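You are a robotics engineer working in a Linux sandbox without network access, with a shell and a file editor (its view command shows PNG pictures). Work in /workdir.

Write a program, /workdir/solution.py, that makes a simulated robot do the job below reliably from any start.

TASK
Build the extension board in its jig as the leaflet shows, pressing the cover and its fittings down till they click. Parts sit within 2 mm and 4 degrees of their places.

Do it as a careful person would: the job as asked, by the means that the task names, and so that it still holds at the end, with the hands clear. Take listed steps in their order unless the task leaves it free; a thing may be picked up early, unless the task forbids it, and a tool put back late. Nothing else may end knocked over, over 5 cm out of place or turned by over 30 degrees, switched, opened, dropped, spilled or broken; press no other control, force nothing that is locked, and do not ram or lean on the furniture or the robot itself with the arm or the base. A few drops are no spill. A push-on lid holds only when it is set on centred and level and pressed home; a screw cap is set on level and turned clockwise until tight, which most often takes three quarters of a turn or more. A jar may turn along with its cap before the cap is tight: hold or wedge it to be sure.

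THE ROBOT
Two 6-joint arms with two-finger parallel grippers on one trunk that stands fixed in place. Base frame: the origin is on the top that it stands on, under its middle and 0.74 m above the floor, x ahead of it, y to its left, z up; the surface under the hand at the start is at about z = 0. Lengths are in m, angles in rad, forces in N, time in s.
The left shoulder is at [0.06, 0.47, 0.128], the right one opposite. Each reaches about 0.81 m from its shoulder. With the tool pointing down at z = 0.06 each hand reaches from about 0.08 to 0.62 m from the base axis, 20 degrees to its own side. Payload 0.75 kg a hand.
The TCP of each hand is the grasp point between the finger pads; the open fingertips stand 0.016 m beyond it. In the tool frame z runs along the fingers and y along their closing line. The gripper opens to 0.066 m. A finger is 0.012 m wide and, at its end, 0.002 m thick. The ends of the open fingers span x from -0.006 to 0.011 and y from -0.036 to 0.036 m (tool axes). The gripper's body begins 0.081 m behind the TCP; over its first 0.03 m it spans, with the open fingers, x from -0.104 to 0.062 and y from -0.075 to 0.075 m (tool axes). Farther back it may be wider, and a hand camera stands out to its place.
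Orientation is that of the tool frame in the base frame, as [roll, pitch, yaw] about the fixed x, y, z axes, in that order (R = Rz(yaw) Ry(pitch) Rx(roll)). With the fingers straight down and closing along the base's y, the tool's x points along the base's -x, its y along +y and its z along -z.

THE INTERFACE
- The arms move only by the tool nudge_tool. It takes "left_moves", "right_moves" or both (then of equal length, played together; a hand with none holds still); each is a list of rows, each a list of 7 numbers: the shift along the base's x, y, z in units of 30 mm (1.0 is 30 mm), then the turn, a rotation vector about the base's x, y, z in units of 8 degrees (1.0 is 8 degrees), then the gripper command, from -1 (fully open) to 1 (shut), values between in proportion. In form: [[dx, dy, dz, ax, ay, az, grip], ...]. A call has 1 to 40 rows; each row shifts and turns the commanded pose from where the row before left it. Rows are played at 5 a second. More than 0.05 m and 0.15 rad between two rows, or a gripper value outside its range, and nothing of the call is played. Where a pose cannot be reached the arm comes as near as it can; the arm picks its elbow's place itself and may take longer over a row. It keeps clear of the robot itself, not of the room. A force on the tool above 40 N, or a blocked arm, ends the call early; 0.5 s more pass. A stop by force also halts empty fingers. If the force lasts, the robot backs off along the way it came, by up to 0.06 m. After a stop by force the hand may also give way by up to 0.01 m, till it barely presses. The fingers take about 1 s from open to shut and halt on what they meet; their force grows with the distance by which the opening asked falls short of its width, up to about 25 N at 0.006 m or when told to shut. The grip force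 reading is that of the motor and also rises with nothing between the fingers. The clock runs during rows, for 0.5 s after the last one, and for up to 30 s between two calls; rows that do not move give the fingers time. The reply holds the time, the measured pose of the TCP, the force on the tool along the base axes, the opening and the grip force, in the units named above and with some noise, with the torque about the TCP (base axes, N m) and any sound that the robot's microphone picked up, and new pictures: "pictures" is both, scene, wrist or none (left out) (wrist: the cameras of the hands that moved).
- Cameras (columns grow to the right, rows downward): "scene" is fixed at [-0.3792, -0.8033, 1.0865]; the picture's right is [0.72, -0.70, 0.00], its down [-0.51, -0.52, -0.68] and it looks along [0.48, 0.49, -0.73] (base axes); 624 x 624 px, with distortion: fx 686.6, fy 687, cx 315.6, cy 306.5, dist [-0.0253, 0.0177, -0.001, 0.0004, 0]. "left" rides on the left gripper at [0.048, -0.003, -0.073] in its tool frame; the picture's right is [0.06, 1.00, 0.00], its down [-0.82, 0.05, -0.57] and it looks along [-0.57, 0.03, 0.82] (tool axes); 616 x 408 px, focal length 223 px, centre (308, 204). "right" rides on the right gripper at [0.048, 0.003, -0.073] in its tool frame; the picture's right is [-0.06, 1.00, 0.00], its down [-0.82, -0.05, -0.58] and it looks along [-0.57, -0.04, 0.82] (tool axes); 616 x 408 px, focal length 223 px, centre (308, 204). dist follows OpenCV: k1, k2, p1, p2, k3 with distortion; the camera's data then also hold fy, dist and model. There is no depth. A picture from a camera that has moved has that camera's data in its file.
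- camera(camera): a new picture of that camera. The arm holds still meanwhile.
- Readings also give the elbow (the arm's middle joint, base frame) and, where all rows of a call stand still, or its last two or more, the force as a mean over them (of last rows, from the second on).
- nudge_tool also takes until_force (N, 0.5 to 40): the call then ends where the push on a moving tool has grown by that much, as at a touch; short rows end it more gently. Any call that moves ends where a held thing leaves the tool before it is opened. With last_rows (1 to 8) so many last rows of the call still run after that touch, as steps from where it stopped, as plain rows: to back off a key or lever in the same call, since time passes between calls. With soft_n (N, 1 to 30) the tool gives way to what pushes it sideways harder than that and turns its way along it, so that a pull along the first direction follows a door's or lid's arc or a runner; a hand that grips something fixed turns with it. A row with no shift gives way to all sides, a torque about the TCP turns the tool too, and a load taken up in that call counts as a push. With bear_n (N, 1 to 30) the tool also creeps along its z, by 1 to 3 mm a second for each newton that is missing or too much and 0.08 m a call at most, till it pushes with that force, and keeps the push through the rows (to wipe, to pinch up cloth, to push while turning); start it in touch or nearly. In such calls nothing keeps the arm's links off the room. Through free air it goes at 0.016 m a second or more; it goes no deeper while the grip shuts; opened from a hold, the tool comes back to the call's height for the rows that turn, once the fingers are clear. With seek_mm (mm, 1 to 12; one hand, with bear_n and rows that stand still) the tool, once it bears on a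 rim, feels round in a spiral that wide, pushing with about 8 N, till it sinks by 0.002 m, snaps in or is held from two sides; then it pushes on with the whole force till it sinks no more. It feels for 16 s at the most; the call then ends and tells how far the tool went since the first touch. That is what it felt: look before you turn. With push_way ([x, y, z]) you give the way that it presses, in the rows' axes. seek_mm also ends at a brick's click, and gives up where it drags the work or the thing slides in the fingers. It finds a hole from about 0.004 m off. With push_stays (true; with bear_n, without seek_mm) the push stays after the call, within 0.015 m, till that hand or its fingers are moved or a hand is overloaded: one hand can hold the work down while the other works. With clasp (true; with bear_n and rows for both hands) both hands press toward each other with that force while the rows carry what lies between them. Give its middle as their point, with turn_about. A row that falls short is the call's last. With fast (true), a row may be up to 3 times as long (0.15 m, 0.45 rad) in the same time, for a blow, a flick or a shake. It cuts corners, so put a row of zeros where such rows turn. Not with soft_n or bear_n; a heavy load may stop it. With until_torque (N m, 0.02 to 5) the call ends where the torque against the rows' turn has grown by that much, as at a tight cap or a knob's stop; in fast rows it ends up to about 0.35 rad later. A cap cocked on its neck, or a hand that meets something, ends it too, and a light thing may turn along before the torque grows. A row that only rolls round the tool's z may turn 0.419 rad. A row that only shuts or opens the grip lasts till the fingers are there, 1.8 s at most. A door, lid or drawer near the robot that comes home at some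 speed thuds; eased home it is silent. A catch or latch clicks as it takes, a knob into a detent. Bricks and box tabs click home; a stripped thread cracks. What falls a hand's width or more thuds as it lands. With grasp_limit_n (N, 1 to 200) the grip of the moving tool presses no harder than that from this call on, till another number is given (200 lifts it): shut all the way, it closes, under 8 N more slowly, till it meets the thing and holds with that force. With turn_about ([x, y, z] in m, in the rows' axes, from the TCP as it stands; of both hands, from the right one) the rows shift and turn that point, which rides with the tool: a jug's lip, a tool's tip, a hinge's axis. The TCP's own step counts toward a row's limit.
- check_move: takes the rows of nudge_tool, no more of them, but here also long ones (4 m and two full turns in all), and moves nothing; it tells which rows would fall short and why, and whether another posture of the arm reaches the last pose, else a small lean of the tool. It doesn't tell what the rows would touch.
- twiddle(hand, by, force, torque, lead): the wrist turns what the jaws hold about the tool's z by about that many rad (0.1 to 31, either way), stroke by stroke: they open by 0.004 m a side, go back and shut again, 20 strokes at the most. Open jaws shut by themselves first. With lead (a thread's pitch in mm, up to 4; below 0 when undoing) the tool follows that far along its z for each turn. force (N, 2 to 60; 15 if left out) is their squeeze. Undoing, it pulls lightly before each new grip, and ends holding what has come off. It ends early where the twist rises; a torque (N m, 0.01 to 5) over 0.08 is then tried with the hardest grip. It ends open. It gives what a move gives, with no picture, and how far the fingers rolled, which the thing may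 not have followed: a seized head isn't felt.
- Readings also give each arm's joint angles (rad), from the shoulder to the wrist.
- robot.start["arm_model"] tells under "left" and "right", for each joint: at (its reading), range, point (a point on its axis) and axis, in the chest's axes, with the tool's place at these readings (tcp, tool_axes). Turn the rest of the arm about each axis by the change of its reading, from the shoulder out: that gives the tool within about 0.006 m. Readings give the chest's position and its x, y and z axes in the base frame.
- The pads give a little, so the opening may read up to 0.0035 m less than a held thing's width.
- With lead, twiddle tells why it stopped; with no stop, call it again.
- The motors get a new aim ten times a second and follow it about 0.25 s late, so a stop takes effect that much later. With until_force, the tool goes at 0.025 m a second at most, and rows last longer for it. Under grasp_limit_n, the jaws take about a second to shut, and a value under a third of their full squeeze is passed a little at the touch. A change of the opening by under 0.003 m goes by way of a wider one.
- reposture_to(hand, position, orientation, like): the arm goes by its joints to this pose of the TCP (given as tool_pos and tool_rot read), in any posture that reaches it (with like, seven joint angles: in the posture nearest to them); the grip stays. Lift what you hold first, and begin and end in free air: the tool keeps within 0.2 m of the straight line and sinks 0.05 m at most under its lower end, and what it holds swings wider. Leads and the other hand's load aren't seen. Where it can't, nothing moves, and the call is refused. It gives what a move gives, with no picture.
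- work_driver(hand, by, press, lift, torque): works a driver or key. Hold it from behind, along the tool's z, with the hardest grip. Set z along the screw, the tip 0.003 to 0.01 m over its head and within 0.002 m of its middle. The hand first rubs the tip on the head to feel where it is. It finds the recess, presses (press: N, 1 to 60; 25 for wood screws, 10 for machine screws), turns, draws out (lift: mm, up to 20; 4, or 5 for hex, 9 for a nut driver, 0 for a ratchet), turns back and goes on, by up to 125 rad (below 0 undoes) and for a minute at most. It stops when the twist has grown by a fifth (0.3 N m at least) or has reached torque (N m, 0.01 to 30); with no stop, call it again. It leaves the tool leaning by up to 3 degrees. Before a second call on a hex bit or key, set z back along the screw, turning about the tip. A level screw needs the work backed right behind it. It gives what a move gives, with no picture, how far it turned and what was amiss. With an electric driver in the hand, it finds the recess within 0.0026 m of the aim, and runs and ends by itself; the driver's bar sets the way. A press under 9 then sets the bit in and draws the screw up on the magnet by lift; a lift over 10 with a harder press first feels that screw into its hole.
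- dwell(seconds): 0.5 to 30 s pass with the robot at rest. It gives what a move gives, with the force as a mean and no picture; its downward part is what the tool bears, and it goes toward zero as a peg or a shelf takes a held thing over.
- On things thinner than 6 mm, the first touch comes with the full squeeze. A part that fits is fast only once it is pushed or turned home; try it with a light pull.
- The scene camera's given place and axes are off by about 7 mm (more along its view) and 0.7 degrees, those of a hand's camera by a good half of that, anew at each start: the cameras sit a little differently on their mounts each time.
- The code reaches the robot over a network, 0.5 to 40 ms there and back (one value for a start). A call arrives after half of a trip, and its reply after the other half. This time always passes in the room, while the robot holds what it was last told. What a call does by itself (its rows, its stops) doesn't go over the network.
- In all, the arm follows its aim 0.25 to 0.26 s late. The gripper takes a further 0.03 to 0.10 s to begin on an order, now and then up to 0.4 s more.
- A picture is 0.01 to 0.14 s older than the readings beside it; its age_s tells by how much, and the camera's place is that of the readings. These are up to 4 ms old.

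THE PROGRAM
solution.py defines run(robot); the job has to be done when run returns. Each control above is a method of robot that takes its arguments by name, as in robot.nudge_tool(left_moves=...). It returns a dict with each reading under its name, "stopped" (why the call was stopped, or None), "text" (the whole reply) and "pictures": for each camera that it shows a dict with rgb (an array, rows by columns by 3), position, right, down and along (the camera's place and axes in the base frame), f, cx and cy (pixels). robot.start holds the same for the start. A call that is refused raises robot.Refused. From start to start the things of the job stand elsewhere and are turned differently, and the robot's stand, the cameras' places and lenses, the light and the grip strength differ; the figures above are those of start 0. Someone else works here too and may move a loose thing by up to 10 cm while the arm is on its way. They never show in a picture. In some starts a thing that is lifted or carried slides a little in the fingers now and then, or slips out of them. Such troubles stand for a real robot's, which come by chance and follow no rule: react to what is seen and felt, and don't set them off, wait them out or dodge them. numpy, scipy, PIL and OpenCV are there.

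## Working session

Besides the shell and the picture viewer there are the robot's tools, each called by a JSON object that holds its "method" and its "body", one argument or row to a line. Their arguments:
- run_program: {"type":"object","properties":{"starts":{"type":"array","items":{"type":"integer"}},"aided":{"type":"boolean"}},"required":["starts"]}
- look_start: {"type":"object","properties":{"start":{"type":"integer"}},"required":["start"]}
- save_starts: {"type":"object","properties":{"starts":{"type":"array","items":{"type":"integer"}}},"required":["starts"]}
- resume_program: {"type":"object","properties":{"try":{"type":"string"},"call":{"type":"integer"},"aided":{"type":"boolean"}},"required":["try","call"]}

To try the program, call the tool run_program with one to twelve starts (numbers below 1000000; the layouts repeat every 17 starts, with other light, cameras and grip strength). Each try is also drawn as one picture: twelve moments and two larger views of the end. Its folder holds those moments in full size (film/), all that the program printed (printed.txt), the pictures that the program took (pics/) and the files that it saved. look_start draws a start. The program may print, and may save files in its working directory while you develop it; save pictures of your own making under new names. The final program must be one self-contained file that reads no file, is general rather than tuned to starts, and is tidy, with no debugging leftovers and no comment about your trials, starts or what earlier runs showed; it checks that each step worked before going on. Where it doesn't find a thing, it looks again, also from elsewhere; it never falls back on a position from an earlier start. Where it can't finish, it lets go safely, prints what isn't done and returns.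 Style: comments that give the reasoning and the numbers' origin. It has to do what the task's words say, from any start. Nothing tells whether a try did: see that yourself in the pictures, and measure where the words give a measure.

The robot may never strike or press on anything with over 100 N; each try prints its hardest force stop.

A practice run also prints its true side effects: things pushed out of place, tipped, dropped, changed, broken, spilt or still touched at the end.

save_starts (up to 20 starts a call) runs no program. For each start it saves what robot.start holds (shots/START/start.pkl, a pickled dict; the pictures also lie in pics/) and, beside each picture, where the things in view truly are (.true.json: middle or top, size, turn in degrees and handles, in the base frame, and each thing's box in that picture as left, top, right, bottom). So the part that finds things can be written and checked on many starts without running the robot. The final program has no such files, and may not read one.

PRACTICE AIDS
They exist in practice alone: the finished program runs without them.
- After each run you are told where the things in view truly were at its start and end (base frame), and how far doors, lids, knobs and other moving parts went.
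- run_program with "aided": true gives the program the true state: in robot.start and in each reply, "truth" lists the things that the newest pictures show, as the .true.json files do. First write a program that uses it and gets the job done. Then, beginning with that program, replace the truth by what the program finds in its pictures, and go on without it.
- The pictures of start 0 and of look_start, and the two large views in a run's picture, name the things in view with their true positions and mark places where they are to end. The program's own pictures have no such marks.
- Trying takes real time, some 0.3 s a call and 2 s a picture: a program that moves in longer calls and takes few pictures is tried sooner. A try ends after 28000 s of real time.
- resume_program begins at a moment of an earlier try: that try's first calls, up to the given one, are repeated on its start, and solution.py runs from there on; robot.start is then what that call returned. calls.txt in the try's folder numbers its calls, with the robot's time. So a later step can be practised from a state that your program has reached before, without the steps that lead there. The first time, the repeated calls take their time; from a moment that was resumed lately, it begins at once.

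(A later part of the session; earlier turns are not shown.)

```bash
cd /workdir && cat src/a_geom.py src/b_mesh.py src/c_models.py
```

```text
import functools
import itertools

import cv2
import numpy as np
from scipy import ndimage
from scipy.spatial.transform import Rotation

from dev import trace, tw, Logged  #dev
DEG = np.pi / 180


# ---------------------------------------------------------------------------------------------
# Poses: 4 x 4 matrices in mm. A twist is [shift in mm, rotation vector in rad].
# ---------------------------------------------------------------------------------------------

def rot(vector):
    return cv2.Rodrigues(np.array(vector, float))[0]


def pose(place=(0, 0, 0), turn=None):
    T = np.eye(4)
    T[:3, 3] = place
    if turn is not None:
        T[:3, :3] = turn
    return T


def flat(x, y, z=0.0, yaw=0.0):
    return pose((x, y, z), rot((0, 0, yaw)))


def inv(T):
    return pose(-T[:3, :3].T @ T[:3, 3], T[:3, :3].T)


def carry(T, points):
    return np.asarray(points, float) @ T[:3, :3].T + T[:3, 3]


def rotvec(R):
    return Rotation.from_matrix(R).as_rotvec()


def from_twist(twist):
    return pose(twist[:3], rot(twist[3:6]))


def to_twist(T):
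    return np.r_[T[:3, 3], rotvec(T[:3, :3])]


def adjoint(T):
    """Turns a twist given in the frame T into the same motion in T's parent frame."""
    A = np.kron(np.eye(2), T[:3, :3])
    A[:3, 3:] = np.cross(T[:3, 3], T[:3, :3], axisb=0, axisc=0)
    return A


def yaw_of(T):
    return np.arctan2(T[1, 0] - T[0, 1], T[0, 0] + T[1, 1])


def tilt_of(T):
    return np.arccos(np.clip(T[2, 2], -1, 1))


def wrap(angle):
    return (angle + np.pi) % (2 * np.pi) - np.pi


def spread(shift, turn):
    """Covariance of a twist from standard deviations in mm and degrees."""
    return np.diag(np.r_[np.broadcast_to(shift, 3), np.broadcast_to(turn, 3) * DEG] ** 2)
from a_geom import *
#<
# ---------------------------------------------------------------------------------------------
# Meshes
# ---------------------------------------------------------------------------------------------

def oblong(length, width, z, x=0.0, y=0.0, radius=0.0):
    """A level, anticlockwise outline; rounded corners get two facets each."""
    points = []
    for quarter, (sx, sy) in enumerate(((1, 1), (-1, 1), (-1, -1), (1, -1))):
        for angle in (np.array([0, 0.5, 1]) + quarter) * np.pi / 2 if radius else [0]:
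            points.append([x + sx * (length / 2 - radius) + radius * np.cos(angle),
                           y + sy * (width / 2 - radius) + radius * np.sin(angle), z])
    return np.array(points)


def circle(radius, z, x=0.0, y=0.0, sides=16):
    angles = np.arange(sides) * 2 * np.pi / sides
    radius = radius * (1 + (np.pi / sides) ** 2 / 3)  # gives the polygon the circle's area
    return np.c_[x + radius * np.cos(angles), y + radius * np.sin(angles), np.full(sides, z)]


class Mesh:
    """Convex coloured faces, some with convex holes, their edges, and a box round each solid."""

    def __init__(self):
        self.faces, self.colours, self.blocks = [], [], []

    def face(self, outline, colour, holes=()):
        self.faces.append([np.asarray(outline, float), *holes])
        self.colours.append(colour)

    def skin(self, rings, colour):
        """Walls between outlines. Going upward they face out, going downward they line a hole."""
        for low, high in zip(rings, rings[1:]):
            for i in range(len(low)):
                self.face([low[i - 1], low[i], high[i], high[i - 1]], colour)

    def solid(self, rings, colour, holes=()):
        self.face(rings[0][::-1], colour)
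        self.skin(rings, colour)
        self.face(rings[-1], colour, holes)
        self.blocks.append((np.vstack(rings).min(0), np.vstack(rings).max(0)))

    def mark(self, outline, colour):
        """A flat patch of colour. Its outline is returned, to be cut out of the face round it."""
        self.face(outline, colour)
        return outline

    def pit(self, outline, depth, wall, floor=None):
        """Lines a hole. Its outline is returned, to be cut out of the face round it."""
        self.skin([outline, outline - [0, 0, depth]], wall)
        if floor is not None:
            self.face(outline - [0, 0, depth], floor)
        return outline

    def box(self, length, width, bottom, top, colour, x=0.0, y=0.0):
        self.solid([oblong(length, width, z, x, y) for z in (bottom, top)], colour)

    def done(self):
        self.colours = np.array(self.colours, float)
        outlines = [rings[0] for rings in self.faces]
        normals = np.array([np.cross(o, np.roll(o, -1, 0)).sum(0) for o in outlines])
        self.normals = normals / np.linalg.norm(normals, axis=1)[:, None]
        self.anchors = np.array([o[0] for o in outlines])
        rings = [ring for face in self.faces for ring in face]
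        self.corners = np.vstack(rings)
        self.successors = np.vstack([np.roll(ring, -1, 0) for ring in rings])
        bounds = np.cumsum([0] + [len(ring) for ring in rings])
        spans = iter(zip(bounds, bounds[1:]))
        self.spans = [[slice(*next(spans)) for _ in face] for face in self.faces]
        self.starts = np.array([span[0].start for span in self.spans])
        shared = {}
        for f, span in enumerate(self.spans):
            for i in range(span[0].start, span[-1].stop):
                ends = (tuple(self.corners[i].round(3)), tuple(self.successors[i].round(3)))
                shared.setdefault(frozenset(ends), []).append((i, f))
        self.edges = np.array([users[0][0] for users in shared.values()])
        self.sides = np.array([(users[0][1], users[-1][1]) for users in shared.values()])
        a, b = self.sides.T
        self.sharp = ((a == b) | ((self.normals[a] * self.normals[b]).sum(1) < 0.8)
                      | (self.colours[a] != self.colours[b]).any(1))
        self.low, self.high = self.corners.min(0), self.corners.max(0)
        return self
from b_mesh import *
#<
# ---------------------------------------------------------------------------------------------
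# The things of the job. Each frame lies in the middle of the foot. On the board, x runs from the
# inlet to the far end and y away from the robot, as in the leaflet's view from above. Sizes are
# the parts' own, in mm. Colours are those of level faces beside a table that looks like TABLE.
# ---------------------------------------------------------------------------------------------

TABLE, WOOD, DARK = np.array([110, 140, 110]), np.array([160, 105, 52]), np.array([50, 48, 46])
WHITE, BLUE, RED = np.array([250, 248, 232]), np.array([84, 168, 235]), np.array([205, 52, 42])
GREEN, BRASS, STEEL = np.array([55, 150, 75]), np.array([110, 85, 22]), np.array([140, 155, 132])
ORANGE, YELLOW = np.array([245, 133, 45]), np.array([230, 185, 37])

JIG_TOP, SHELL_TOP, COVER_TOP = 10, 22, 50   # heights over the table once assembled
RECESS, SLOT = 8, 7                          # depth of the shell's channels and of the stand's slots
CHANNELS = {"red": -16, "green": 0, "black": 16}
WINDOWS = (-39, 7, 53, 99)
STRIP_COLOURS = {"red": RED, "green": GREEN, "black": DARK}
TABS = {"red": -46, "green": 0, "black": 46}
LEAFLET_LEAN = 30 * DEG


def jig_mesh():
    m, top = Mesh(), JIG_TOP
    label = m.mark(oblong(50, 12, top, -70, -44.2), RED)
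    m.solid([oblong(329, 109.6, z, radius=2.6) for z in (0, top)], WOOD, [label])
    m.box(14, 24, top, top + 5.5, RED, -155.3)
    stop = ((top, 0), (top + 4, 0), (top + 8, 3))  # height, and set-back of the chamfered inner side
    for x, side in itertools.product((-108, 108), (-1, 1)):
        m.solid([oblong(24, 10 - c, z, x, side * (34.7 + c / 2)) for z, c in stop], DARK)
    for end, y, width in ((1, 0, 40), (-1, -21, 12), (-1, 21, 12)):
        m.solid([oblong(10 - c, width, z, end * (136.7 + c / 2), y) for z, c in stop], DARK)
    return m.done()


def shell_mesh():
    m = Mesh()
    holes = [m.pit(oblong(19.8, 33.4, 12, -92), RECESS, 0.8 * WHITE, 0.7 * WHITE)]
    for name, y in CHANNELS.items():
        holes.append(m.pit(oblong(177.4, 6.4, 12, 30, y), RECESS, 0.8 * WHITE, 0.58 * WHITE))
        holes.append(m.mark(oblong(9, 9, 12, -67.1, y), STRIP_COLOURS[name]))
    m.solid([oblong(262, 58, z, radius=3.2) for z in (0, 12)], WHITE, holes)
    m.box(3, 21.6, 2, 12, DARK, -132.5)
    for x, y in itertools.product((-124.7, 124.7), (-22.1, 22.1)):
        m.solid([circle(r, z, x, y, 8) for r, z in ((2.8, 12), (2.8, 18.5), (1, 22))], WHITE)
    return m.done()


def cover_mesh():
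    m = Mesh()
    holes = [oblong(35.2, 39.3, 28, x) for x in WINDOWS] + [oblong(15.2, 23.2, 28, -79)]
    holes += [circle(4.5, 28, -109, 13.5), circle(5.5, 28, -109, -13.5)]
    m.solid([oblong(262, 58, z, radius=3.4) for z in (0, 28)], BLUE,
            [m.pit(hole, 4, 0.5 * BLUE) for hole in holes])
    m.pit(oblong(252, 50, 24), 23.9, 0.25 * BLUE, 0.45 * TABLE)
    return m.done()


def strip_mesh(name):
    m = Mesh()
    m.box(176, 5.3, 0, 8, STRIP_COLOURS[name])
    m.box(174, 2.6, 8, 10.5, BRASS)
    for x in WINDOWS:
        m.box(9.5, 6, 8, 13.3, BRASS, x - 30)
    m.box(16, 8, 8, 23, STRIP_COLOURS[name], TABS[name])
    return m.done()


def terminal_mesh():
    m = Mesh()
    screws = [m.mark(circle(3, 19, x, y, 10), 1.45 * BRASS) for x in (-4.5, 4.5) for y in (-10, 0, 10)]
    m.solid([oblong(18, 32, z) for z in (0, 19)], ORANGE, screws)
    return m.done()


def socket_mesh():
    m = Mesh()
    holes = [m.mark(circle(r, 19, x, y, 12), 0.7 * DARK)
             for r, x, y in ((3.9, 0, 11.2), (2.9, -9.5, -11), (2.9, 9.5, -11))]
    m.box(34, 38, 0, 11, 0.6 * WHITE)
    m.solid([oblong(39.6, 45.6, z, radius=2.5) for z in (11, 19)], WHITE, holes)
    return m.done()


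def switch_mesh():
    m = Mesh()
    m.box(14, 22, 0, 11, DARK)
    m.box(19, 28, 11, 18.8, DARK)
    rocker = oblong(13, 20.7, 20.8)
    rocker[:, 2] += 1.2 * np.sign(rocker[:, 1])
    m.solid([oblong(13, 20.7, 18.8), rocker], RED)
    return m.done()


def turned_mesh(stem, head, colour):
    m = Mesh()
    m.solid([circle(stem, z) for z in (0, head[0][1])], STEEL)
    m.solid([circle(r, z) for r, z in head], colour)
    return m.done()


def stand_mesh():
    m = Mesh()
    slots = [m.pit(oblong(179.4, 7.2, 12, 0, y), SLOT, 0.7 * WOOD, 0.45 * WOOD) for y in (-33, 0, 33)]
    m.solid([oblong(200, 100, z, radius=3) for z in (0, 12)], WOOD, slots)
    return m.done()


def block_mesh():
    m = Mesh()
    holes = [m.mark(circle(5, 14, x, 0, 12), 0.25 * WOOD) for x in (-22, 22)]
    m.solid([oblong(90, 40, z, radius=3) for z in (0, 14)], WOOD, holes)
    return m.done()


def leaflet_mesh():
    """The easel's face with its two large drawings. Its frame lies in the middle of the front edge."""
    m = Mesh()

    def leaning(outline):
        return np.array([[x, y * np.sin(LEAFLET_LEAN), y * np.cos(LEAFLET_LEAN)] for x, y, *_ in outline])

    jigs = leaning(oblong(181, 62, 0, 102, 47)), leaning([(-175, 60), (-52, 13), (-20, 36), (-150, 86)])
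    boards = leaning(oblong(146, 35, 0, 102, 47)), leaning([(-152, 60), (-56, 27), (-41, 41), (-142, 79)])
    for jig, board in zip(jigs, boards):
        m.face(jig, 0.75 * WOOD, [m.mark(board, 0.7 * BLUE)])
    m.face(leaning(oblong(420, 306, 0, 0, 153)), 0.85 * WHITE, jigs)
    return m.done()


def finger_mesh(side):
    """A finger's blade in the tool's frame, with the inner side of its tip at y = 0."""
    m, rings = Mesh(), []
    for z, front, back, inner, outer in ((-43, 20.4, -22.3, 5.9, 27.5), (15, 9.0, -0.9, -0.1, 1.7)):
        ring = np.array([[front, outer, z], [back, outer, z], [back, inner, z], [front, inner, z]])
        rings.append((ring * [1, side, 1])[::side])
    m.solid(rings, 0.6 * DARK)
    m.done().sharp[:] = False  # its dark faces cannot be told apart: only the outline is of use
    return m


FINGERS = {side: finger_mesh(side) for side in (1, -1)}
FINGERTIP = np.array([4.0, 0, 15.5])  # midway between the middles of both tips, in the tool's frame


class Kind:
    """What is known about one sort of thing.

    grips: (turn of the closing line from the part's y, width there); grip_at: where the fingertips
    go; slide: how far along x the grip may be moved; turns: turns about z that leave it the same;
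    depth: how far it goes into its place; clicks: whether it has to be pressed home.
    """

    def __init__(self, name, mesh, grips=(), grip_at=(0, 0, 0), slide=0, turns=1, depth=0, clicks=False):
        self.name, self.mesh, self.grips, self.grip_at = name, mesh, grips, np.array(grip_at, float)
        self.slide, self.turns, self.depth, self.clicks = slide, turns, depth, clicks
        self.body = [(mesh, np.eye(4))]
        self.top = mesh.high[2]
        self.radius = np.linalg.norm(np.maximum(mesh.high, -mesh.low)[:2])


QUARTER = np.pi / 2
ROUND = 12  # a round part is tried at this many turns
JIG, LEAFLET = Kind("jig", jig_mesh()), Kind("leaflet", leaflet_mesh())
STAND, BLOCK = Kind("strip stand", stand_mesh(), turns=2), Kind("small parts stand", block_mesh(), turns=2)
# The fingertips stay 1 to 3 mm over whatever the part comes to rest in.
SHELL = Kind("shell", shell_mesh(), [(0, 58)], (0, 0, 3), slide=40, depth=8)
COVER = Kind("cover", cover_mesh(), [(0, 58)], (0, 0, 11), slide=40, depth=10, clicks=True)
STRIPS = {name: Kind(name + " strip", strip_mesh(name), [(0, 8)], (TABS[name], 0, 14.5),
                     turns=1 if TABS[name] else 2, depth=RECESS) for name in CHANNELS}
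TERMINAL = Kind("terminal block", terminal_mesh(), [(0, 32), (QUARTER, 18)], (0, 0, 9.5),
                turns=2, depth=RECESS)
SOCKET = Kind("socket", socket_mesh(), [(0, 46), (QUARTER, 40)], (0, 0, 11), depth=11, clicks=True)
SWITCH = Kind("switch", switch_mesh(), [(0, 28), (QUARTER, 19)], (0, 0, 11), depth=11, clicks=True)
LENS = Kind("pilot lens", turned_mesh(3.8, ((6, 9), (6, 18), (4, 20.7)), YELLOW),
            [(k * np.pi / 6, 12) for k in range(6)], (0, 0, 9), turns=ROUND, depth=9, clicks=True)
FUSE = Kind("fuse holder", turned_mesh(4.8, ((7, 9), (7, 21.3)), DARK),
            [(k * np.pi / 6, 14) for k in range(6)], (0, 0, 9), turns=ROUND, depth=9, clicks=True)

# The leaflet's steps in their order: each part with its place in the jig's frame.
STEPS = ([(SHELL, flat(0, 0, JIG_TOP))]
         + [(STRIPS[name], flat(30, y, SHELL_TOP - RECESS)) for name, y in CHANNELS.items()]
         + [(TERMINAL, flat(-92, 0, SHELL_TOP - RECESS)), (COVER, flat(0, 0, SHELL_TOP))]
         + [(kind, flat(x, y, COVER_TOP - kind.depth)) for kind, x, y in
            [(SOCKET, x, 0) for x in WINDOWS] + [(SWITCH, -79, 0), (LENS, -109, 13.5), (FUSE, -109, -13.5)]])
# Large things are sought first, so that no piece of them is taken for a small one.
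SOUGHT = (LEAFLET, JIG, STAND, COVER, SHELL, BLOCK, SOCKET, TERMINAL, *STRIPS.values(), SWITCH, LENS, FUSE)
COUNTS = {kind: len(WINDOWS) if kind is SOCKET else 1 for kind in SOUGHT}
```

```bash
cd /workdir && cat src/d_vision.py src/e_kinematics.py
```

```text
from c_models import *
#<
# ---------------------------------------------------------------------------------------------
# Fitting meshes to a picture. Across every visible edge of a mesh, the colour profile that the
# meshes predict is slid over the picture's; the pose that explains most matches is then sought.
# ---------------------------------------------------------------------------------------------

STEP = 0.5   # px between the points of a profile
HALF = 7     # points on each side of an edge that a predicted profile has


def slopes(profiles):
    """Colour slopes along profiles. Shadows change only brightness, so its slope counts less."""
    slope = np.diff(profiles, axis=1)
    hue = ndimage.gaussian_filter1d(profiles[:, 1:] + profiles[:, :-1], 2 / STEP, 1, mode="nearest") + 4
    hue /= np.linalg.norm(hue, axis=2, keepdims=True)
    brightening = (slope * hue).sum(2, keepdims=True)
    return slope - brightening * hue + 0.5 * brightening / np.sqrt(3)


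class View:
    """One picture of a hand camera. `camera` is its best known pose in the base frame."""

    def __init__(self, picture, camera):
        self.rgb = np.asarray(picture["rgb"], np.float32)[..., :3]
        # Exposure and colour cast differ between pictures; the green table serves as a grey card.
        sample = self.rgb[::4, ::4].reshape(-1, 3)
        green = sample[(sample[:, 1] > 1.1 * sample[:, ::2].max(1)) & (sample[:, 1] > 45)]
        if len(green) > 150:
            self.rgb = self.rgb * (TABLE / np.median(green, axis=0)).astype(np.float32)
        self.f = picture["f"]
        self.centre = np.array([picture["cx"], picture["cy"]]) - 0.5  # pixel middles are whole
        self.size = np.array(self.rgb.shape[1::-1])
        self.camera = camera
        self.hidden = np.zeros(self.rgb.shape[:2], bool)

    def project(self, points):
        return points[..., :2] / np.maximum(points[..., 2:], 1e-3) * self.f + self.centre

    def rays(self, uv):
        uv = np.asarray(uv, float)
        return np.concatenate([(uv - self.centre) / self.f, np.ones(uv.shape[:-1] + (1,))], -1)

    def ground(self, uv, z):
        """Where the rays through these pixels meet the level plane at height z."""
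        rays = self.rays(uv) @ self.camera[:3, :3].T
        reach = (z - self.camera[2, 3]) / np.minimum(rays[..., 2:], -1e-3)
        return self.camera[:3, 3] + rays * reach

    def shows(self, uv, margin=1):
        inside = ((uv >= margin) & (uv <= self.size - 1 - margin)).all(-1)
        pixel = np.clip(np.round(uv), 0, self.size - 1).astype(int)
        return inside & ~self.hidden[pixel[..., 1], pixel[..., 0]]

    def sample(self, uv):
        uv = uv.astype(np.float32)
        return cv2.remap(np.asarray(self.rgb, np.float32), uv[..., 0], uv[..., 1], cv2.INTER_CUBIC,
                         borderMode=cv2.BORDER_REPLICATE)

    def cast(self, scene, uv):
        """Colour, depth and index of what `scene` (mesh, pose in camera) shows at these pixels."""
        order = np.argsort(uv[:, 0])
        u, v = uv[order].T
        rays = self.rays(uv[order])
        colour = np.tile(np.array(TABLE, float), (len(u), 1))
        depth, owner = np.full(len(u), np.inf), np.full(len(u), -1)
        for index, (mesh, T) in enumerate(scene):
            corners = carry(T, mesh.corners)
            normals = mesh.normals @ T[:3, :3].T
            offsets = (normals * carry(T, mesh.anchors)).sum(1)
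            pixels = self.project(corners)
            low = np.minimum.reduceat(pixels, mesh.starts)
            high = np.maximum.reduceat(pixels, mesh.starts)
            first, last = np.searchsorted(u, low[:, 0]), np.searchsorted(u, high[:, 0])
            wanted = ((offsets < 0) & (last > first) & (high[:, 1] > v.min()) & (low[:, 1] < v.max())
                      & (np.maximum.reduceat(corners[:, 2], mesh.starts) > 1))
            if not wanted.any():
                continue
            walls = np.cross(corners, carry(T, mesh.successors))
            # The light comes from above: upright faces show about half as bright as level ones.
            shade = 0.5 + 0.5 * np.clip(normals @ self.camera[2, :3], -0.3, 1)
            for f in np.flatnonzero(wanted):
                rows = v[first[f]:last[f]]
                hit = first[f] + np.flatnonzero((rows >= low[f, 1]) & (rows <= high[f, 1]))
                for k, span in enumerate(mesh.spans[f]):
                    if len(hit):
                        hit = hit[((rays[hit] @ walls[span].T).max(1) <= 0) == (k == 0)]
                if len(hit):
                    along = offsets[f] / (rays[hit] @ normals[f])
                    nearer = along < depth[hit]
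                    hit = hit[nearer]
                    depth[hit], owner[hit] = along[nearer], index
                    colour[hit] = mesh.colours[f] * shade[f]
        back = np.argsort(order)
        return colour[back], depth[back], owner[back]

    def edge_points(self, mesh, T, spacing):
        """Points on the outline and creases of a mesh, with the edge's normal in the picture."""
        eye = inv(T)[:3, 3]
        facing = ((eye - mesh.anchors) * mesh.normals).sum(1) > 0
        seen = facing[mesh.sides].sum(1)
        edges = mesh.edges[(seen == 1) | ((seen == 2) & mesh.sharp)]
        a, b = mesh.corners[edges], mesh.successors[edges]
        # Steps of at most 0.5 mm are thinned to the wanted spacing, which is in pixels.
        counts = np.ceil(np.linalg.norm(b - a, axis=1) / 0.5).astype(int)
        which = np.repeat(np.arange(len(edges)), counts)
        share = (np.arange(len(which)) - (np.cumsum(counts) - counts)[which] + 0.5) / counts[which]
        points = a[which] + (b - a)[which] * share[:, None]
        in_camera = carry(T, points)
        uv = self.project(in_camera)
        tangent = self.project(carry(T, points + ((b - a) / counts[:, None])[which])) - uv
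        length = np.linalg.norm(tangent, axis=1) * ((in_camera[:, 2] > 15) & self.shows(uv, 3))
        keep = np.flatnonzero(np.diff(np.floor(np.cumsum(length) / spacing), prepend=0))
        normal = tangent[keep, ::-1] * [-1, 1] / length[keep, None]
        return points[keep], uv[keep], normal, edges[which[keep]], share[keep]


class Edges:
    """The visible edge points of one body, each with its match score at every offset."""

    def __init__(self, view, body, T, others, reach, spacing, most=450):
        self.view = view
        scene = [(mesh, T @ place) for mesh, place in body] + others
        found = [view.edge_points(mesh, T @ place, spacing) for mesh, place in body]
        X = np.vstack([carry(place, f[0]) for (_, place), f in zip(body, found)])
        uv, normal, self.edge, self.share = (np.concatenate([f[k] for f in found]) for k in (1, 2, 3, 4))
        self.piece = np.repeat(np.arange(len(body)), [len(f[0]) for f in found])
        keep = np.arange(len(X))
        if len(X):
            beside = uv[:, None] + normal[:, None] * np.array([-0.1, 0.1])[:, None]
            colour, depth, _ = view.cast(scene, beside.reshape(-1, 2))
            keep = np.flatnonzero((depth.reshape(-1, 2).max(1) > carry(T, X)[:, 2] - 0.3)
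                                  & (np.abs(colour[::2] - colour[1::2]).max(1) > 14)
                                  & view.shows(uv + 2.5 * normal) & view.shows(uv - 2.5 * normal))
        if len(keep) > most:
            keep = keep[np.linspace(0, len(keep) - 1, most).astype(int)]
        self.X, self.uv, self.normal = X[keep], uv[keep], normal[keep]
        self.edge, self.share, self.piece = self.edge[keep], self.share[keep], self.piece[keep]
        self.count = len(keep)
        if self.count:
            self._match(scene, int(reach / STEP))

    def _match(self, scene, reach):
        view, uv, normal = self.view, self.uv[:, None], self.normal[:, None]

        def line(half):
            return uv + normal * ((np.arange(-half, half) + 0.5) * STEP)[:, None]

        predicted = view.cast(scene, line(HALF).reshape(-1, 2))[0].reshape(self.count, -1, 3)
        window = np.hanning(2 * HALF + 1)[1:-1, None] ** 0.5
        predicted = slopes(ndimage.gaussian_filter1d(predicted, 1.0 / STEP, 1, mode="nearest"))
        predicted *= window
        expected = np.linalg.norm(predicted, axis=(1, 2)) + 1e-6
        points, tangent = line(HALF + reach), normal[..., ::-1] * [-1, 1]
        actual = slopes(sum(view.sample(points + k * tangent) for k in (-0.8, 0, 0.8)) / 3)
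        actual *= view.shows(points)[:, 1:, None]
        slides = np.lib.stride_tricks.sliding_window_view(actual, 2 * HALF - 1, axis=1)
        match = np.einsum("nsct,ntc->ns", slides, predicted * window / expected[:, None, None])
        energy = np.einsum("nsct,nsct,t->ns", slides, slides, window[:, 0] ** 2)
        # Correlation, damped where the picture's edge is far weaker than predicted or than noise.
        floor = (0.15 * expected[:, None]) ** 2 + 2.0 ** 2
        self.score = np.maximum(match / np.sqrt(energy + floor), 0) ** 2
        left, mid, right = match[:, :-2], match[:, 1:-1], match[:, 2:]
        peak = (mid > left) & (mid >= right)
        shift = 0.5 * (left - right) / np.minimum(left - 2 * mid + right, -1e-6)
        self.reach = reach
        self.peak_at = (np.arange(1 - reach, reach) + np.where(peak, shift, 0)) * STEP
        self.peak_score = np.where(peak, self.score[:, 1:-1], 0)

    def offsets(self, T):
        """How far the points have moved across their edges at pose T, and its derivative."""
        points = carry(T, self.X)
        moved = ((self.view.project(points) - self.uv) * self.normal).sum(1)
        pull = np.c_[self.normal, -(self.normal * points[:, :2]).sum(1) / points[:, 2]]
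        pull = (pull * self.view.f / points[:, 2:]) @ T[:3, :3]
        return moved, np.c_[pull, np.cross(self.X, pull)]

    def nearest(self, moved, width):
        """For each point the best peak within about `width` px: its distance and its weight."""
        miss = self.peak_at - moved[:, None]
        weight = self.peak_score ** 2 * np.exp(-0.5 * (miss / width) ** 2)
        best = weight.argmax(1), np.arange(self.count)
        return miss[best[::-1]], weight[best[::-1]]


class Fit:
    """A body's pose in the camera, what the picture says about it, and how well it matches."""

    def __init__(self, T):
        self.T, self.quality, self.count, self.surprise = T, 0.0, 0, 0.0
        self.information, self.gradient = np.zeros((6, 6)), np.zeros(6)


def settle(edges, T, expected, stiffness, widths):
    """Robust Gauss-Newton steps from T, held to the expected pose by its uncertainty."""
    fit = Fit(T)
    for width in widths:
        moved, J = edges.offsets(fit.T)
        miss, weight = edges.nearest(moved, width)
        # Neighbouring points share their errors, so many of them count as only a few dozen.
        weight = weight / 0.25 ** 2 / (1 + weight.sum() / 40)
        fit.information, gradient = J.T @ (J * weight[:, None]), J.T @ (weight * miss)
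        step = np.linalg.solve(fit.information + stiffness,
                               gradient - stiffness @ to_twist(inv(expected) @ fit.T))
        fit.T, fit.gradient = fit.T @ from_twist(step), gradient - fit.information @ step
    fit.quality = np.sqrt(edges.nearest(edges.offsets(fit.T)[0], 0.6)[1]).mean()
    fit.count, fit.edges = edges.count, edges
    off = to_twist(inv(expected) @ fit.T)
    fit.surprise = off @ stiffness @ off
    return fit


def fit_body(view, body, expected, doubt, others=(), spacing=2.5, rounds=2):
    """Fits `body` (meshes with their places) near the `expected` pose in the camera's frame.

    `doubt` is the covariance of that pose as a twist in the body's frame, and `others` are meshes
    with poses in the camera's frame that hide the body or show behind it.
    """
    others, stiffness, fit = list(others), np.linalg.inv(doubt), Fit(expected)
    root = np.linalg.cholesky(doubt)
    middle = np.mean([carry(place, (m.low + m.high) / 2) for m, place in body], 0)
    blur = np.sqrt(np.linalg.eigvalsh(doubt[:3, :3])[-1]) * view.f / np.linalg.norm(carry(expected, middle))
    edges = Edges(view, body, expected, others, np.clip(3 * blur + 3, 5, 30), spacing, 250)
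    if edges.count < 8:
        return fit
    # Many poses are tried on the score curves at once, in ever smaller clouds round the best.
    J = edges.offsets(expected)[1] @ root
    random, best = np.random.default_rng(0), np.zeros((1, 6))
    scale = max(np.sqrt((J ** 2).sum(1).mean()), 0.5)
    for size in (1.3, 0.5, 0.2, 0.08):
        if size < 1 and size * scale < 0.4:
            break
        tried = np.vstack([best, best[np.arange(900) % len(best)] + size * random.normal(size=(900, 6))])
        slack = int(np.clip(0.5 * size * scale / STEP, 1, 7))
        curves = ndimage.gaussian_filter1d(ndimage.maximum_filter1d(edges.score, slack, 1), slack / 2, 1)
        at = np.round(tried @ J.T / STEP).astype(int) + edges.reach
        curves = np.pad(curves, ((0, 0), (1, 1)))
        merit = curves[np.arange(edges.count), np.clip(at + 1, 0, 2 * edges.reach + 2)].mean(1)
        best = tried[np.argsort(0.003 * (tried ** 2).sum(1) - merit)[:12]]
    fit = max((settle(edges, expected @ from_twist(root @ guess), expected, stiffness, (2, 1.5, 1, 0.7))
               for guess in best[:3]), key=lambda f: f.quality - 0.003 * f.surprise)
    for _ in range(rounds):
        edges = Edges(view, body, fit.T, others, 4, spacing)
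        if edges.count < 8:
            return Fit(expected)
        fit = settle(edges, fit.T, expected, stiffness, (1.5, 1, 0.7, 0.5, 0.5))
    return fit
from d_vision import *
#<
# ---------------------------------------------------------------------------------------------
# Kinematics, with the lengths and ranges of robot.start["arm_model"]. Joint angles count from the
# upright arm, about the axes below, so that both arms share one model.
# ---------------------------------------------------------------------------------------------

X, Y, Z = np.eye(3)
UPPER_ARM, FOREARM, HAND = np.array([59.5, 0, 300]), 300, 199.7
CHAIN = ((Z, 0 * Z), (Y, UPPER_ARM), (Y, FOREARM * Z), (Z, 0 * Z), (Y, 0 * Z), (Z, HAND * Z))
# The true ranges less a margin for the sag. The wrist is kept bent, clear of its singular posture.
LOWEST = np.array([-2.9, -1.7, 0.4, -1.5, 0.15, -2.98])
HIGHEST = np.array([2.9, 1.15, 3.03, 1.5, 2.14, 2.98])
DOWN = np.diag([-1.0, 1, -1])  # fingers straight down, closing along y


def forward(shoulder, q, screws=None):
    """The tool's pose. A list given as `screws` receives each joint's twist in the base frame."""
    place, turn = shoulder, np.eye(3)
    for (axis, link), angle in zip(CHAIN, q):
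        if screws is not None:
            screws.append(np.r_[np.cross(place, turn @ axis), turn @ axis])
        turn = turn @ rot(axis * angle)
        place = place + turn @ link
    return pose(place, turn)


def inverse(shoulder, T):
    """The joint angles for a tool pose, elbow up. Out of reach, the elbow comes out straight."""
    x, y, height = T[:3, 3] - HAND * T[:3, 2] - shoulder
    upper, offset = np.linalg.norm(UPPER_ARM), np.arctan2(UPPER_ARM[0], UPPER_ARM[2])
    cosine = (x * x + y * y + height ** 2 - upper ** 2 - FOREARM ** 2) / (2 * upper * FOREARM)
    bend, waist = np.arccos(np.clip(cosine, -1, 1)), np.arctan2(y, x)
    lean = (np.arctan2(np.hypot(x, y), height)
            - np.arctan2(FOREARM * np.sin(bend), upper + FOREARM * np.cos(bend)))
    M = rot(-Y * (lean + bend)) @ rot(-Z * waist) @ T[:3, :3]
    return np.array([waist, lean - offset, bend + offset, np.arctan2(M[1, 2], M[0, 2]),
                     np.arccos(np.clip(M[2, 2], -1, 1)), np.arctan2(M[2, 1], -M[2, 0])])
```

```bash
cd /workdir && cat src/f_arm.py src/g_calibration.py
```

```text
from e_kinematics import *
#<
# ---------------------------------------------------------------------------------------------
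# One arm. Its joints are springs with friction, so each is aimed beyond its goal by its sag and by
# what friction holds back. Rows only shift the robot's aim, so `aim` is an estimate of it, which
# every miss corrects.
# ---------------------------------------------------------------------------------------------

DESCENT = np.array([1, 1, 1, 0, -1, 1])                 # the way each joint turns in a fine approach
STIFFNESS = np.array([43, 265, 227, 78, 37, 10]) * 1e3  # N mm per rad
WIDEST = 66                                             # mm between the open fingers


class Setback(Exception):
    """A step did not go as planned; the job recovers and tries that step again."""


def sag(q):
    """How far the weight of upper arm, forearm and hand turns the joints from their aim."""
    upper, fore, hand = np.sin(np.cumsum(q[[1, 2, 4]]) + [0.2, 0, 0])
    return np.array([0, 17 * upper + 9 * fore + 4 * hand, 12 * fore, 0, 5 * hand, 0]) / 1000


def aim_for(q, ways):
    """The aim that brings the joints to q, turning these ways. Friction grows with the load."""
    friction = np.array([4, 3, 5, 2, 1.5, 6]) / 1000 + np.abs(sag(q)) * [0, 0.45, 0.25, 0, 0, 0]
    return q - sag(q) + ways * friction


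def finger_body(gap):
    return [(mesh, pose(Y * side * gap / 2)) for side, mesh in FINGERS.items()]


def carriage_corners(gap, side):
    """The bracket that joins a finger to the gripper's rail, in the tool's frame."""
    outline = ((17, -38), (25.5, -47), (29, -56), (22, -66), (-24, -66), (-19, -38))
    return np.array([[x, side * (gap / 2 + y), z] for x, z in outline for y in (4.5, 35)])


class Arm:
    def __init__(self, robot, hand):
        self.robot, self.hand = robot, hand
        self.side = 1 if hand == "left" else -1
        self.shoulder = np.array([60.0, 470 * self.side, 128])
        self.offsets = np.zeros(6)  # the true angles less the read ones
        self.ways = np.zeros(6)     # the way in which each joint has turned last
        self.opening, self.held, self.heard = WIDEST, None, ""
        self.read(robot.start)
        self.aim = self.q - sag(self.q)
        picture = robot.start["pictures"][hand]
        axes = Rotation.from_matrix(np.transpose([picture[name] for name in ("right", "down", "along")]))
        self.mount = inv(self.tool) @ pose(1000 * np.array(picture["position"]), axes.as_matrix())

    def read(self, reply):
        turn = Rotation.from_euler("xyz", reply[self.hand + "_tool_rot"]).as_matrix()
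        # The joint angles are read in coarse steps; the tool's pose gives them more finely.
        self.q = inverse(self.shoulder, pose(1000 * np.array(reply[self.hand + "_tool_pos"]), turn))
        self.gap = 1000 * reply[self.hand + "_finger_gap"]
        self.reply = reply

    def tool_at(self, q, screws=None):
        return forward(self.shoulder, q + self.offsets, screws)

    @property
    def tool(self):
        return self.tool_at(self.q)

    def carry_along(self):
        if self.held:
            thing, in_tool = self.held
            thing.T = self.tool @ in_tool

    def joints(self, T):
        """The readings at which the tool truly has this pose, with the wrist's roll wrapped."""
        return wrap(inverse(self.shoulder, T) - self.offsets)

    def spare(self, T):
        """The least angle by which a joint could still turn at this pose; negative out of reach."""
        q = self.joints(T)
        return min((q - LOWEST).min(), (HIGHEST - q).min())

    def within_reach(self, T, reach=592):
        """The pose, drawn level toward the shoulder if the wrist would be farther than `reach`."""
        wrist = T[:3, 3] - HAND * T[:3, 2] - self.shoulder
        share = np.sqrt(max(reach ** 2 - wrist[2] ** 2, 1)) / np.hypot(*wrist[:2])
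        return pose(wrist * [1, 1, 0] * min(share - 1, 0)) @ T

    def play(self, aims, rest=0, picture=False):
        """Plays one row for each aim and `rest` still ones. Sounds are added to `heard`."""
        rows, before = [], forward(self.shoulder, self.aim)
        grip = float(np.clip(1 - 2 * self.opening / WIDEST, -1, 1))
        for aim in list(aims) + [aims[-1] if len(aims) else self.aim] * rest:
            self.aim, after = aim, forward(self.shoulder, aim)
            shift, turn = (after - before)[:3, 3], rotvec(after[:3, :3] @ before[:3, :3].T)
            count = 1 + int(max(np.linalg.norm(shift) / 48, np.linalg.norm(turn) / 0.145))  # a row's limits
            rows += [np.r_[shift / 30 / count, turn / (8 * DEG) / count, grip].tolist()] * count
            before = after
        for first in range(0, len(rows), 40):
            shown = "wrist" if picture and first + 40 >= len(rows) else "none"
            self.read(self.robot.nudge_tool(**{self.hand + "_moves": rows[first:first + 40]}, pictures=shown))
            self.carry_along()
            self.heard += " " + (self.reply.get("heard") or "")
            if self.reply["stopped"]:
                # The robot now aims at where it was stopped, and the arm settles round that.
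                why = self.reply["stopped"]
                self.read(self.robot.dwell(seconds=1))
                self.aim, self.ways = self.q - sag(self.q), np.zeros(6)
                raise Setback(f"the {self.hand} arm was {why}")

    def learn(self, wanted, share):
        """Friction explains a miss of 0.02 rad at most; more than that is a touch."""
        self.aim = self.aim - share * np.clip(wrap(wanted - self.q), -0.02, 0.02)

    def follow(self, path, picture=False):
        """Moves through free air along joint angles, a row for each. It ends 2 mm or so off."""
        aims = []
        for before, q in zip([self.q, *path], path):
            self.ways = np.where(np.abs(q - before) > 0.002, np.sign(q - before), self.ways)
            aims.append(aim_for(q, self.ways))
        self.play(aims, 1 + picture, picture)
        self.learn(path[-1], 0.3)

    def line(self, goal, step):
        """Joint angles along the straight way to a pose, `step` mm or 4 degrees apart."""
        start = self.tool
        shift, turn = (goal - start)[:3, 3], rotvec(goal[:3, :3] @ start[:3, :3].T)
        count = int(max(np.linalg.norm(shift) / step, np.linalg.norm(turn) / (4 * DEG))) + 1
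        path = [self.joints(pose(start[:3, 3] + share * shift, rot(share * turn) @ start[:3, :3]))
                for share in np.arange(1, count + 1) / count]
        return np.unwrap([self.q] + path, axis=0)[1:]

    def move(self, goal, step=10, picture=False):
        self.follow(self.line(goal, step), picture)

    def home_in(self, goal, tolerance, point=FINGERTIP):
        """Brings `point` of the tool to within `tolerance` mm of its place at a pose in free air.

        Small corrections are lost in the friction, but a whole approach repeats to 0.3 mm. So the
        aim backs off upward and sideways till every joint has turned round, and comes again.
        """
        q, self.ways = self.joints(goal), DESCENT
        end = forward(self.shoulder, aim_for(q, DESCENT))
        back = 15 * Z + 0.016 * np.cross(end[:3, 3] - self.shoulder, Z)
        for tries in range(7):
            self.play([inverse(self.shoulder, pose(share * back) @ end)
                       for share in (1, 1, 0.67, 0.42, 0.2, 0.07, 0)], 1)
            self.learn(q, 0.7)
            miss = carry(goal, point) - carry(self.tool, point)
            turn = np.linalg.norm(rotvec(goal[:3, :3] @ self.tool[:3, :3].T) * [0.5, 0.5, 1])
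            trace('home', miss, turn / DEG)  #dev
            if max(np.hypot(*miss[:2]), abs(miss[2]) - 0.7, turn / (0.7 * DEG)) < tolerance + 0.04 * tries:
                break

    def lower(self, depth):
        """Goes straight down by `depth` mm and tells how many are left if something stops it.

        The aim leads by 6 mm at most, which presses with about 5 N.
        """
        top, start, asked, went = self.tool[2, 3], forward(self.shoulder, self.aim), 0, 0
        while depth - went > 0.4 and asked - went < 4.5:
            step = min(depth - went + 0.2, 6 - (asked - went))
            sunk = asked + np.linspace(0, step, int(step / 1.5) + 2)[1:]
            self.play([inverse(self.shoulder, pose(-Z * s) @ start) for s in sunk], 1)
            asked, went = asked + step, top - self.tool[2, 3]
        return depth - went

    def pushed(self, aim, force):
        """An aim changed so that the joints' springs add a force straight down at the fingertips."""
        screws = []
        tip = carry(self.tool_at(self.q, screws), FINGERTIP)
        return aim + np.array(screws) @ np.r_[-Z, np.cross(tip, -Z)] * force / STIFFNESS

    def grip(self, opening, picture=False):
        """The fingers take a second for their whole way and may start late; a row lasts 0.2 s."""
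        rows = 2 + int(5 * abs(opening - self.opening) / WIDEST)
        self.opening = opening
        self.play([], rows, picture)

    def view(self, fingers=False):
        """A picture from here, less what the gripper hides (but for `fingers`, its blades)."""
        if self.hand not in (self.reply.get("pictures") or ()):
            self.play([], 1, picture=True)
        view = View(self.reply["pictures"][self.hand], self.tool @ self.mount)
        view.arm, view.q = self, self.q
        mask = np.zeros(view.hidden.shape, np.uint8)
        hulls = [carriage_corners(self.gap, side) for side in FINGERS]
        if not fingers:
            hulls += [carry(place, mesh.corners) for mesh, place in finger_body(self.gap)]
        for corners in hulls:
            uv = np.clip(view.project(carry(inv(self.mount), corners)), -3000, 3000)
            cv2.fillConvexPoly(mask, cv2.convexHull(uv.round().astype(np.int32)), 1)
        view.hidden = cv2.dilate(mask, np.ones((5, 5), np.uint8)) > 0
        return view
from f_arm import *
#<
# ---------------------------------------------------------------------------------------------
# Calibration. The hands lie degrees from where they are read, as if each joint had an offset. The
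# offsets, the cameras' mounts and the jig's place are solved for together, from every sighting of
# the fingers, of the jig and of large things that lie level on the table.
# ---------------------------------------------------------------------------------------------

OFFSET_DOUBT = np.array([25, 12, 12, 60, 15, 35]) / 1000  # rad; adds up to the stated 2 to 6 degrees
MOUNT_DOUBT = np.r_[2.5, 2.5, 4.5, np.full(3, 0.3 * DEG)]  # the stated error of a hand camera
JITTER = spread(0.35, 0.15)                                # of a camera; what offsets cannot explain


class Calibration:
    def __init__(self, arms):
        self.arms, self.mounts, self.sightings = arms, [arm.mount for arm in arms], []
        self.prior = np.r_[np.tile(np.r_[OFFSET_DOUBT, MOUNT_DOUBT], 2), 1e3, 1e3, 10] ** -2.0
        self.state, self.covariance = np.zeros(27), np.diag(1 / self.prior)

    @property
    def jig(self):
        x, y, yaw = self.state[24:]
        return flat(x, y, 0, yaw)

    def sensitivity(self, arm, q, seen, landmark):
        """The pose of a body `seen` by a camera, and the slope of its misfit with the state."""
        screws, J, first = [], np.zeros((6, 27)), 12 * self.arms.index(arm)
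        J[:, first + 6:first + 12] = adjoint(inv(seen))
        if landmark == "fingers":
            return arm.mount @ seen, J
        T = arm.tool_at(q, screws) @ arm.mount @ seen
        J[:, first:first + 6] = adjoint(inv(T)) @ np.transpose(screws)
        if landmark == "jig":
            J[:2, 24:26], J[5, 26] = -self.jig[:2, :2].T, -1
        return T, J

    def doubt(self, view, seen, landmark=None):
        """How unsure the calibration leaves a body's pose in the camera, as a twist of the body."""
        J, A = self.sensitivity(view.arm, view.q, seen, landmark)[1], adjoint(inv(seen))
        return J @ self.covariance @ J.T + A @ JITTER @ A.T

    def add(self, view, fit, landmark):
        """Takes in a fit of the "fingers", of the "jig", or of a thing on the "table"."""
        # The fit leans on its expected pose; that is taken out again, so that nothing counts twice.
        noise = np.linalg.inv(fit.information + np.linalg.inv(spread(30, 20)))
        A = adjoint(inv(fit.T))
        seen = fit.T @ from_twist(noise @ fit.gradient)
        noise += A @ JITTER @ A.T
        if landmark == "table":
            noise += spread((1e3, 1e3, 0.3), (0.2, 0.2, 1e3))
        self.sightings.append((view.arm, view.q, seen, landmark, np.linalg.inv(noise)))
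        for fresh in (True, False):
            self.improve(fresh)
        view.camera = view.arm.tool_at(view.q) @ view.arm.mount

    def improve(self, fresh):
        """A Gauss-Newton step. Outliers count less; a `fresh` sighting is given its chance first."""
        normal, pull = np.diag(self.prior), self.prior * self.state * (np.arange(27) < 24)
        for sighting in self.sightings:
            arm, q, seen, landmark, weight = sighting
            T, J = self.sensitivity(arm, q, seen, landmark)
            nominal = {"fingers": np.eye(4), "jig": self.jig, "table": flat(*T[:2, 3], 0, yaw_of(T))}
            miss = to_twist(inv(nominal[landmark]) @ T)
            if not (fresh and sighting is self.sightings[-1]):
                weight = weight / (1 + miss @ weight @ miss / 12)
            normal, pull = normal + J.T @ weight @ J, pull + J.T @ weight @ miss
        self.covariance = np.linalg.inv(normal)
        self.state -= self.covariance @ pull
        for arm, mount, values in zip(self.arms, self.mounts, self.state[:24].reshape(2, 12)):
            arm.offsets, arm.mount = values[:6].copy(), mount @ from_twist(values[6:])
```

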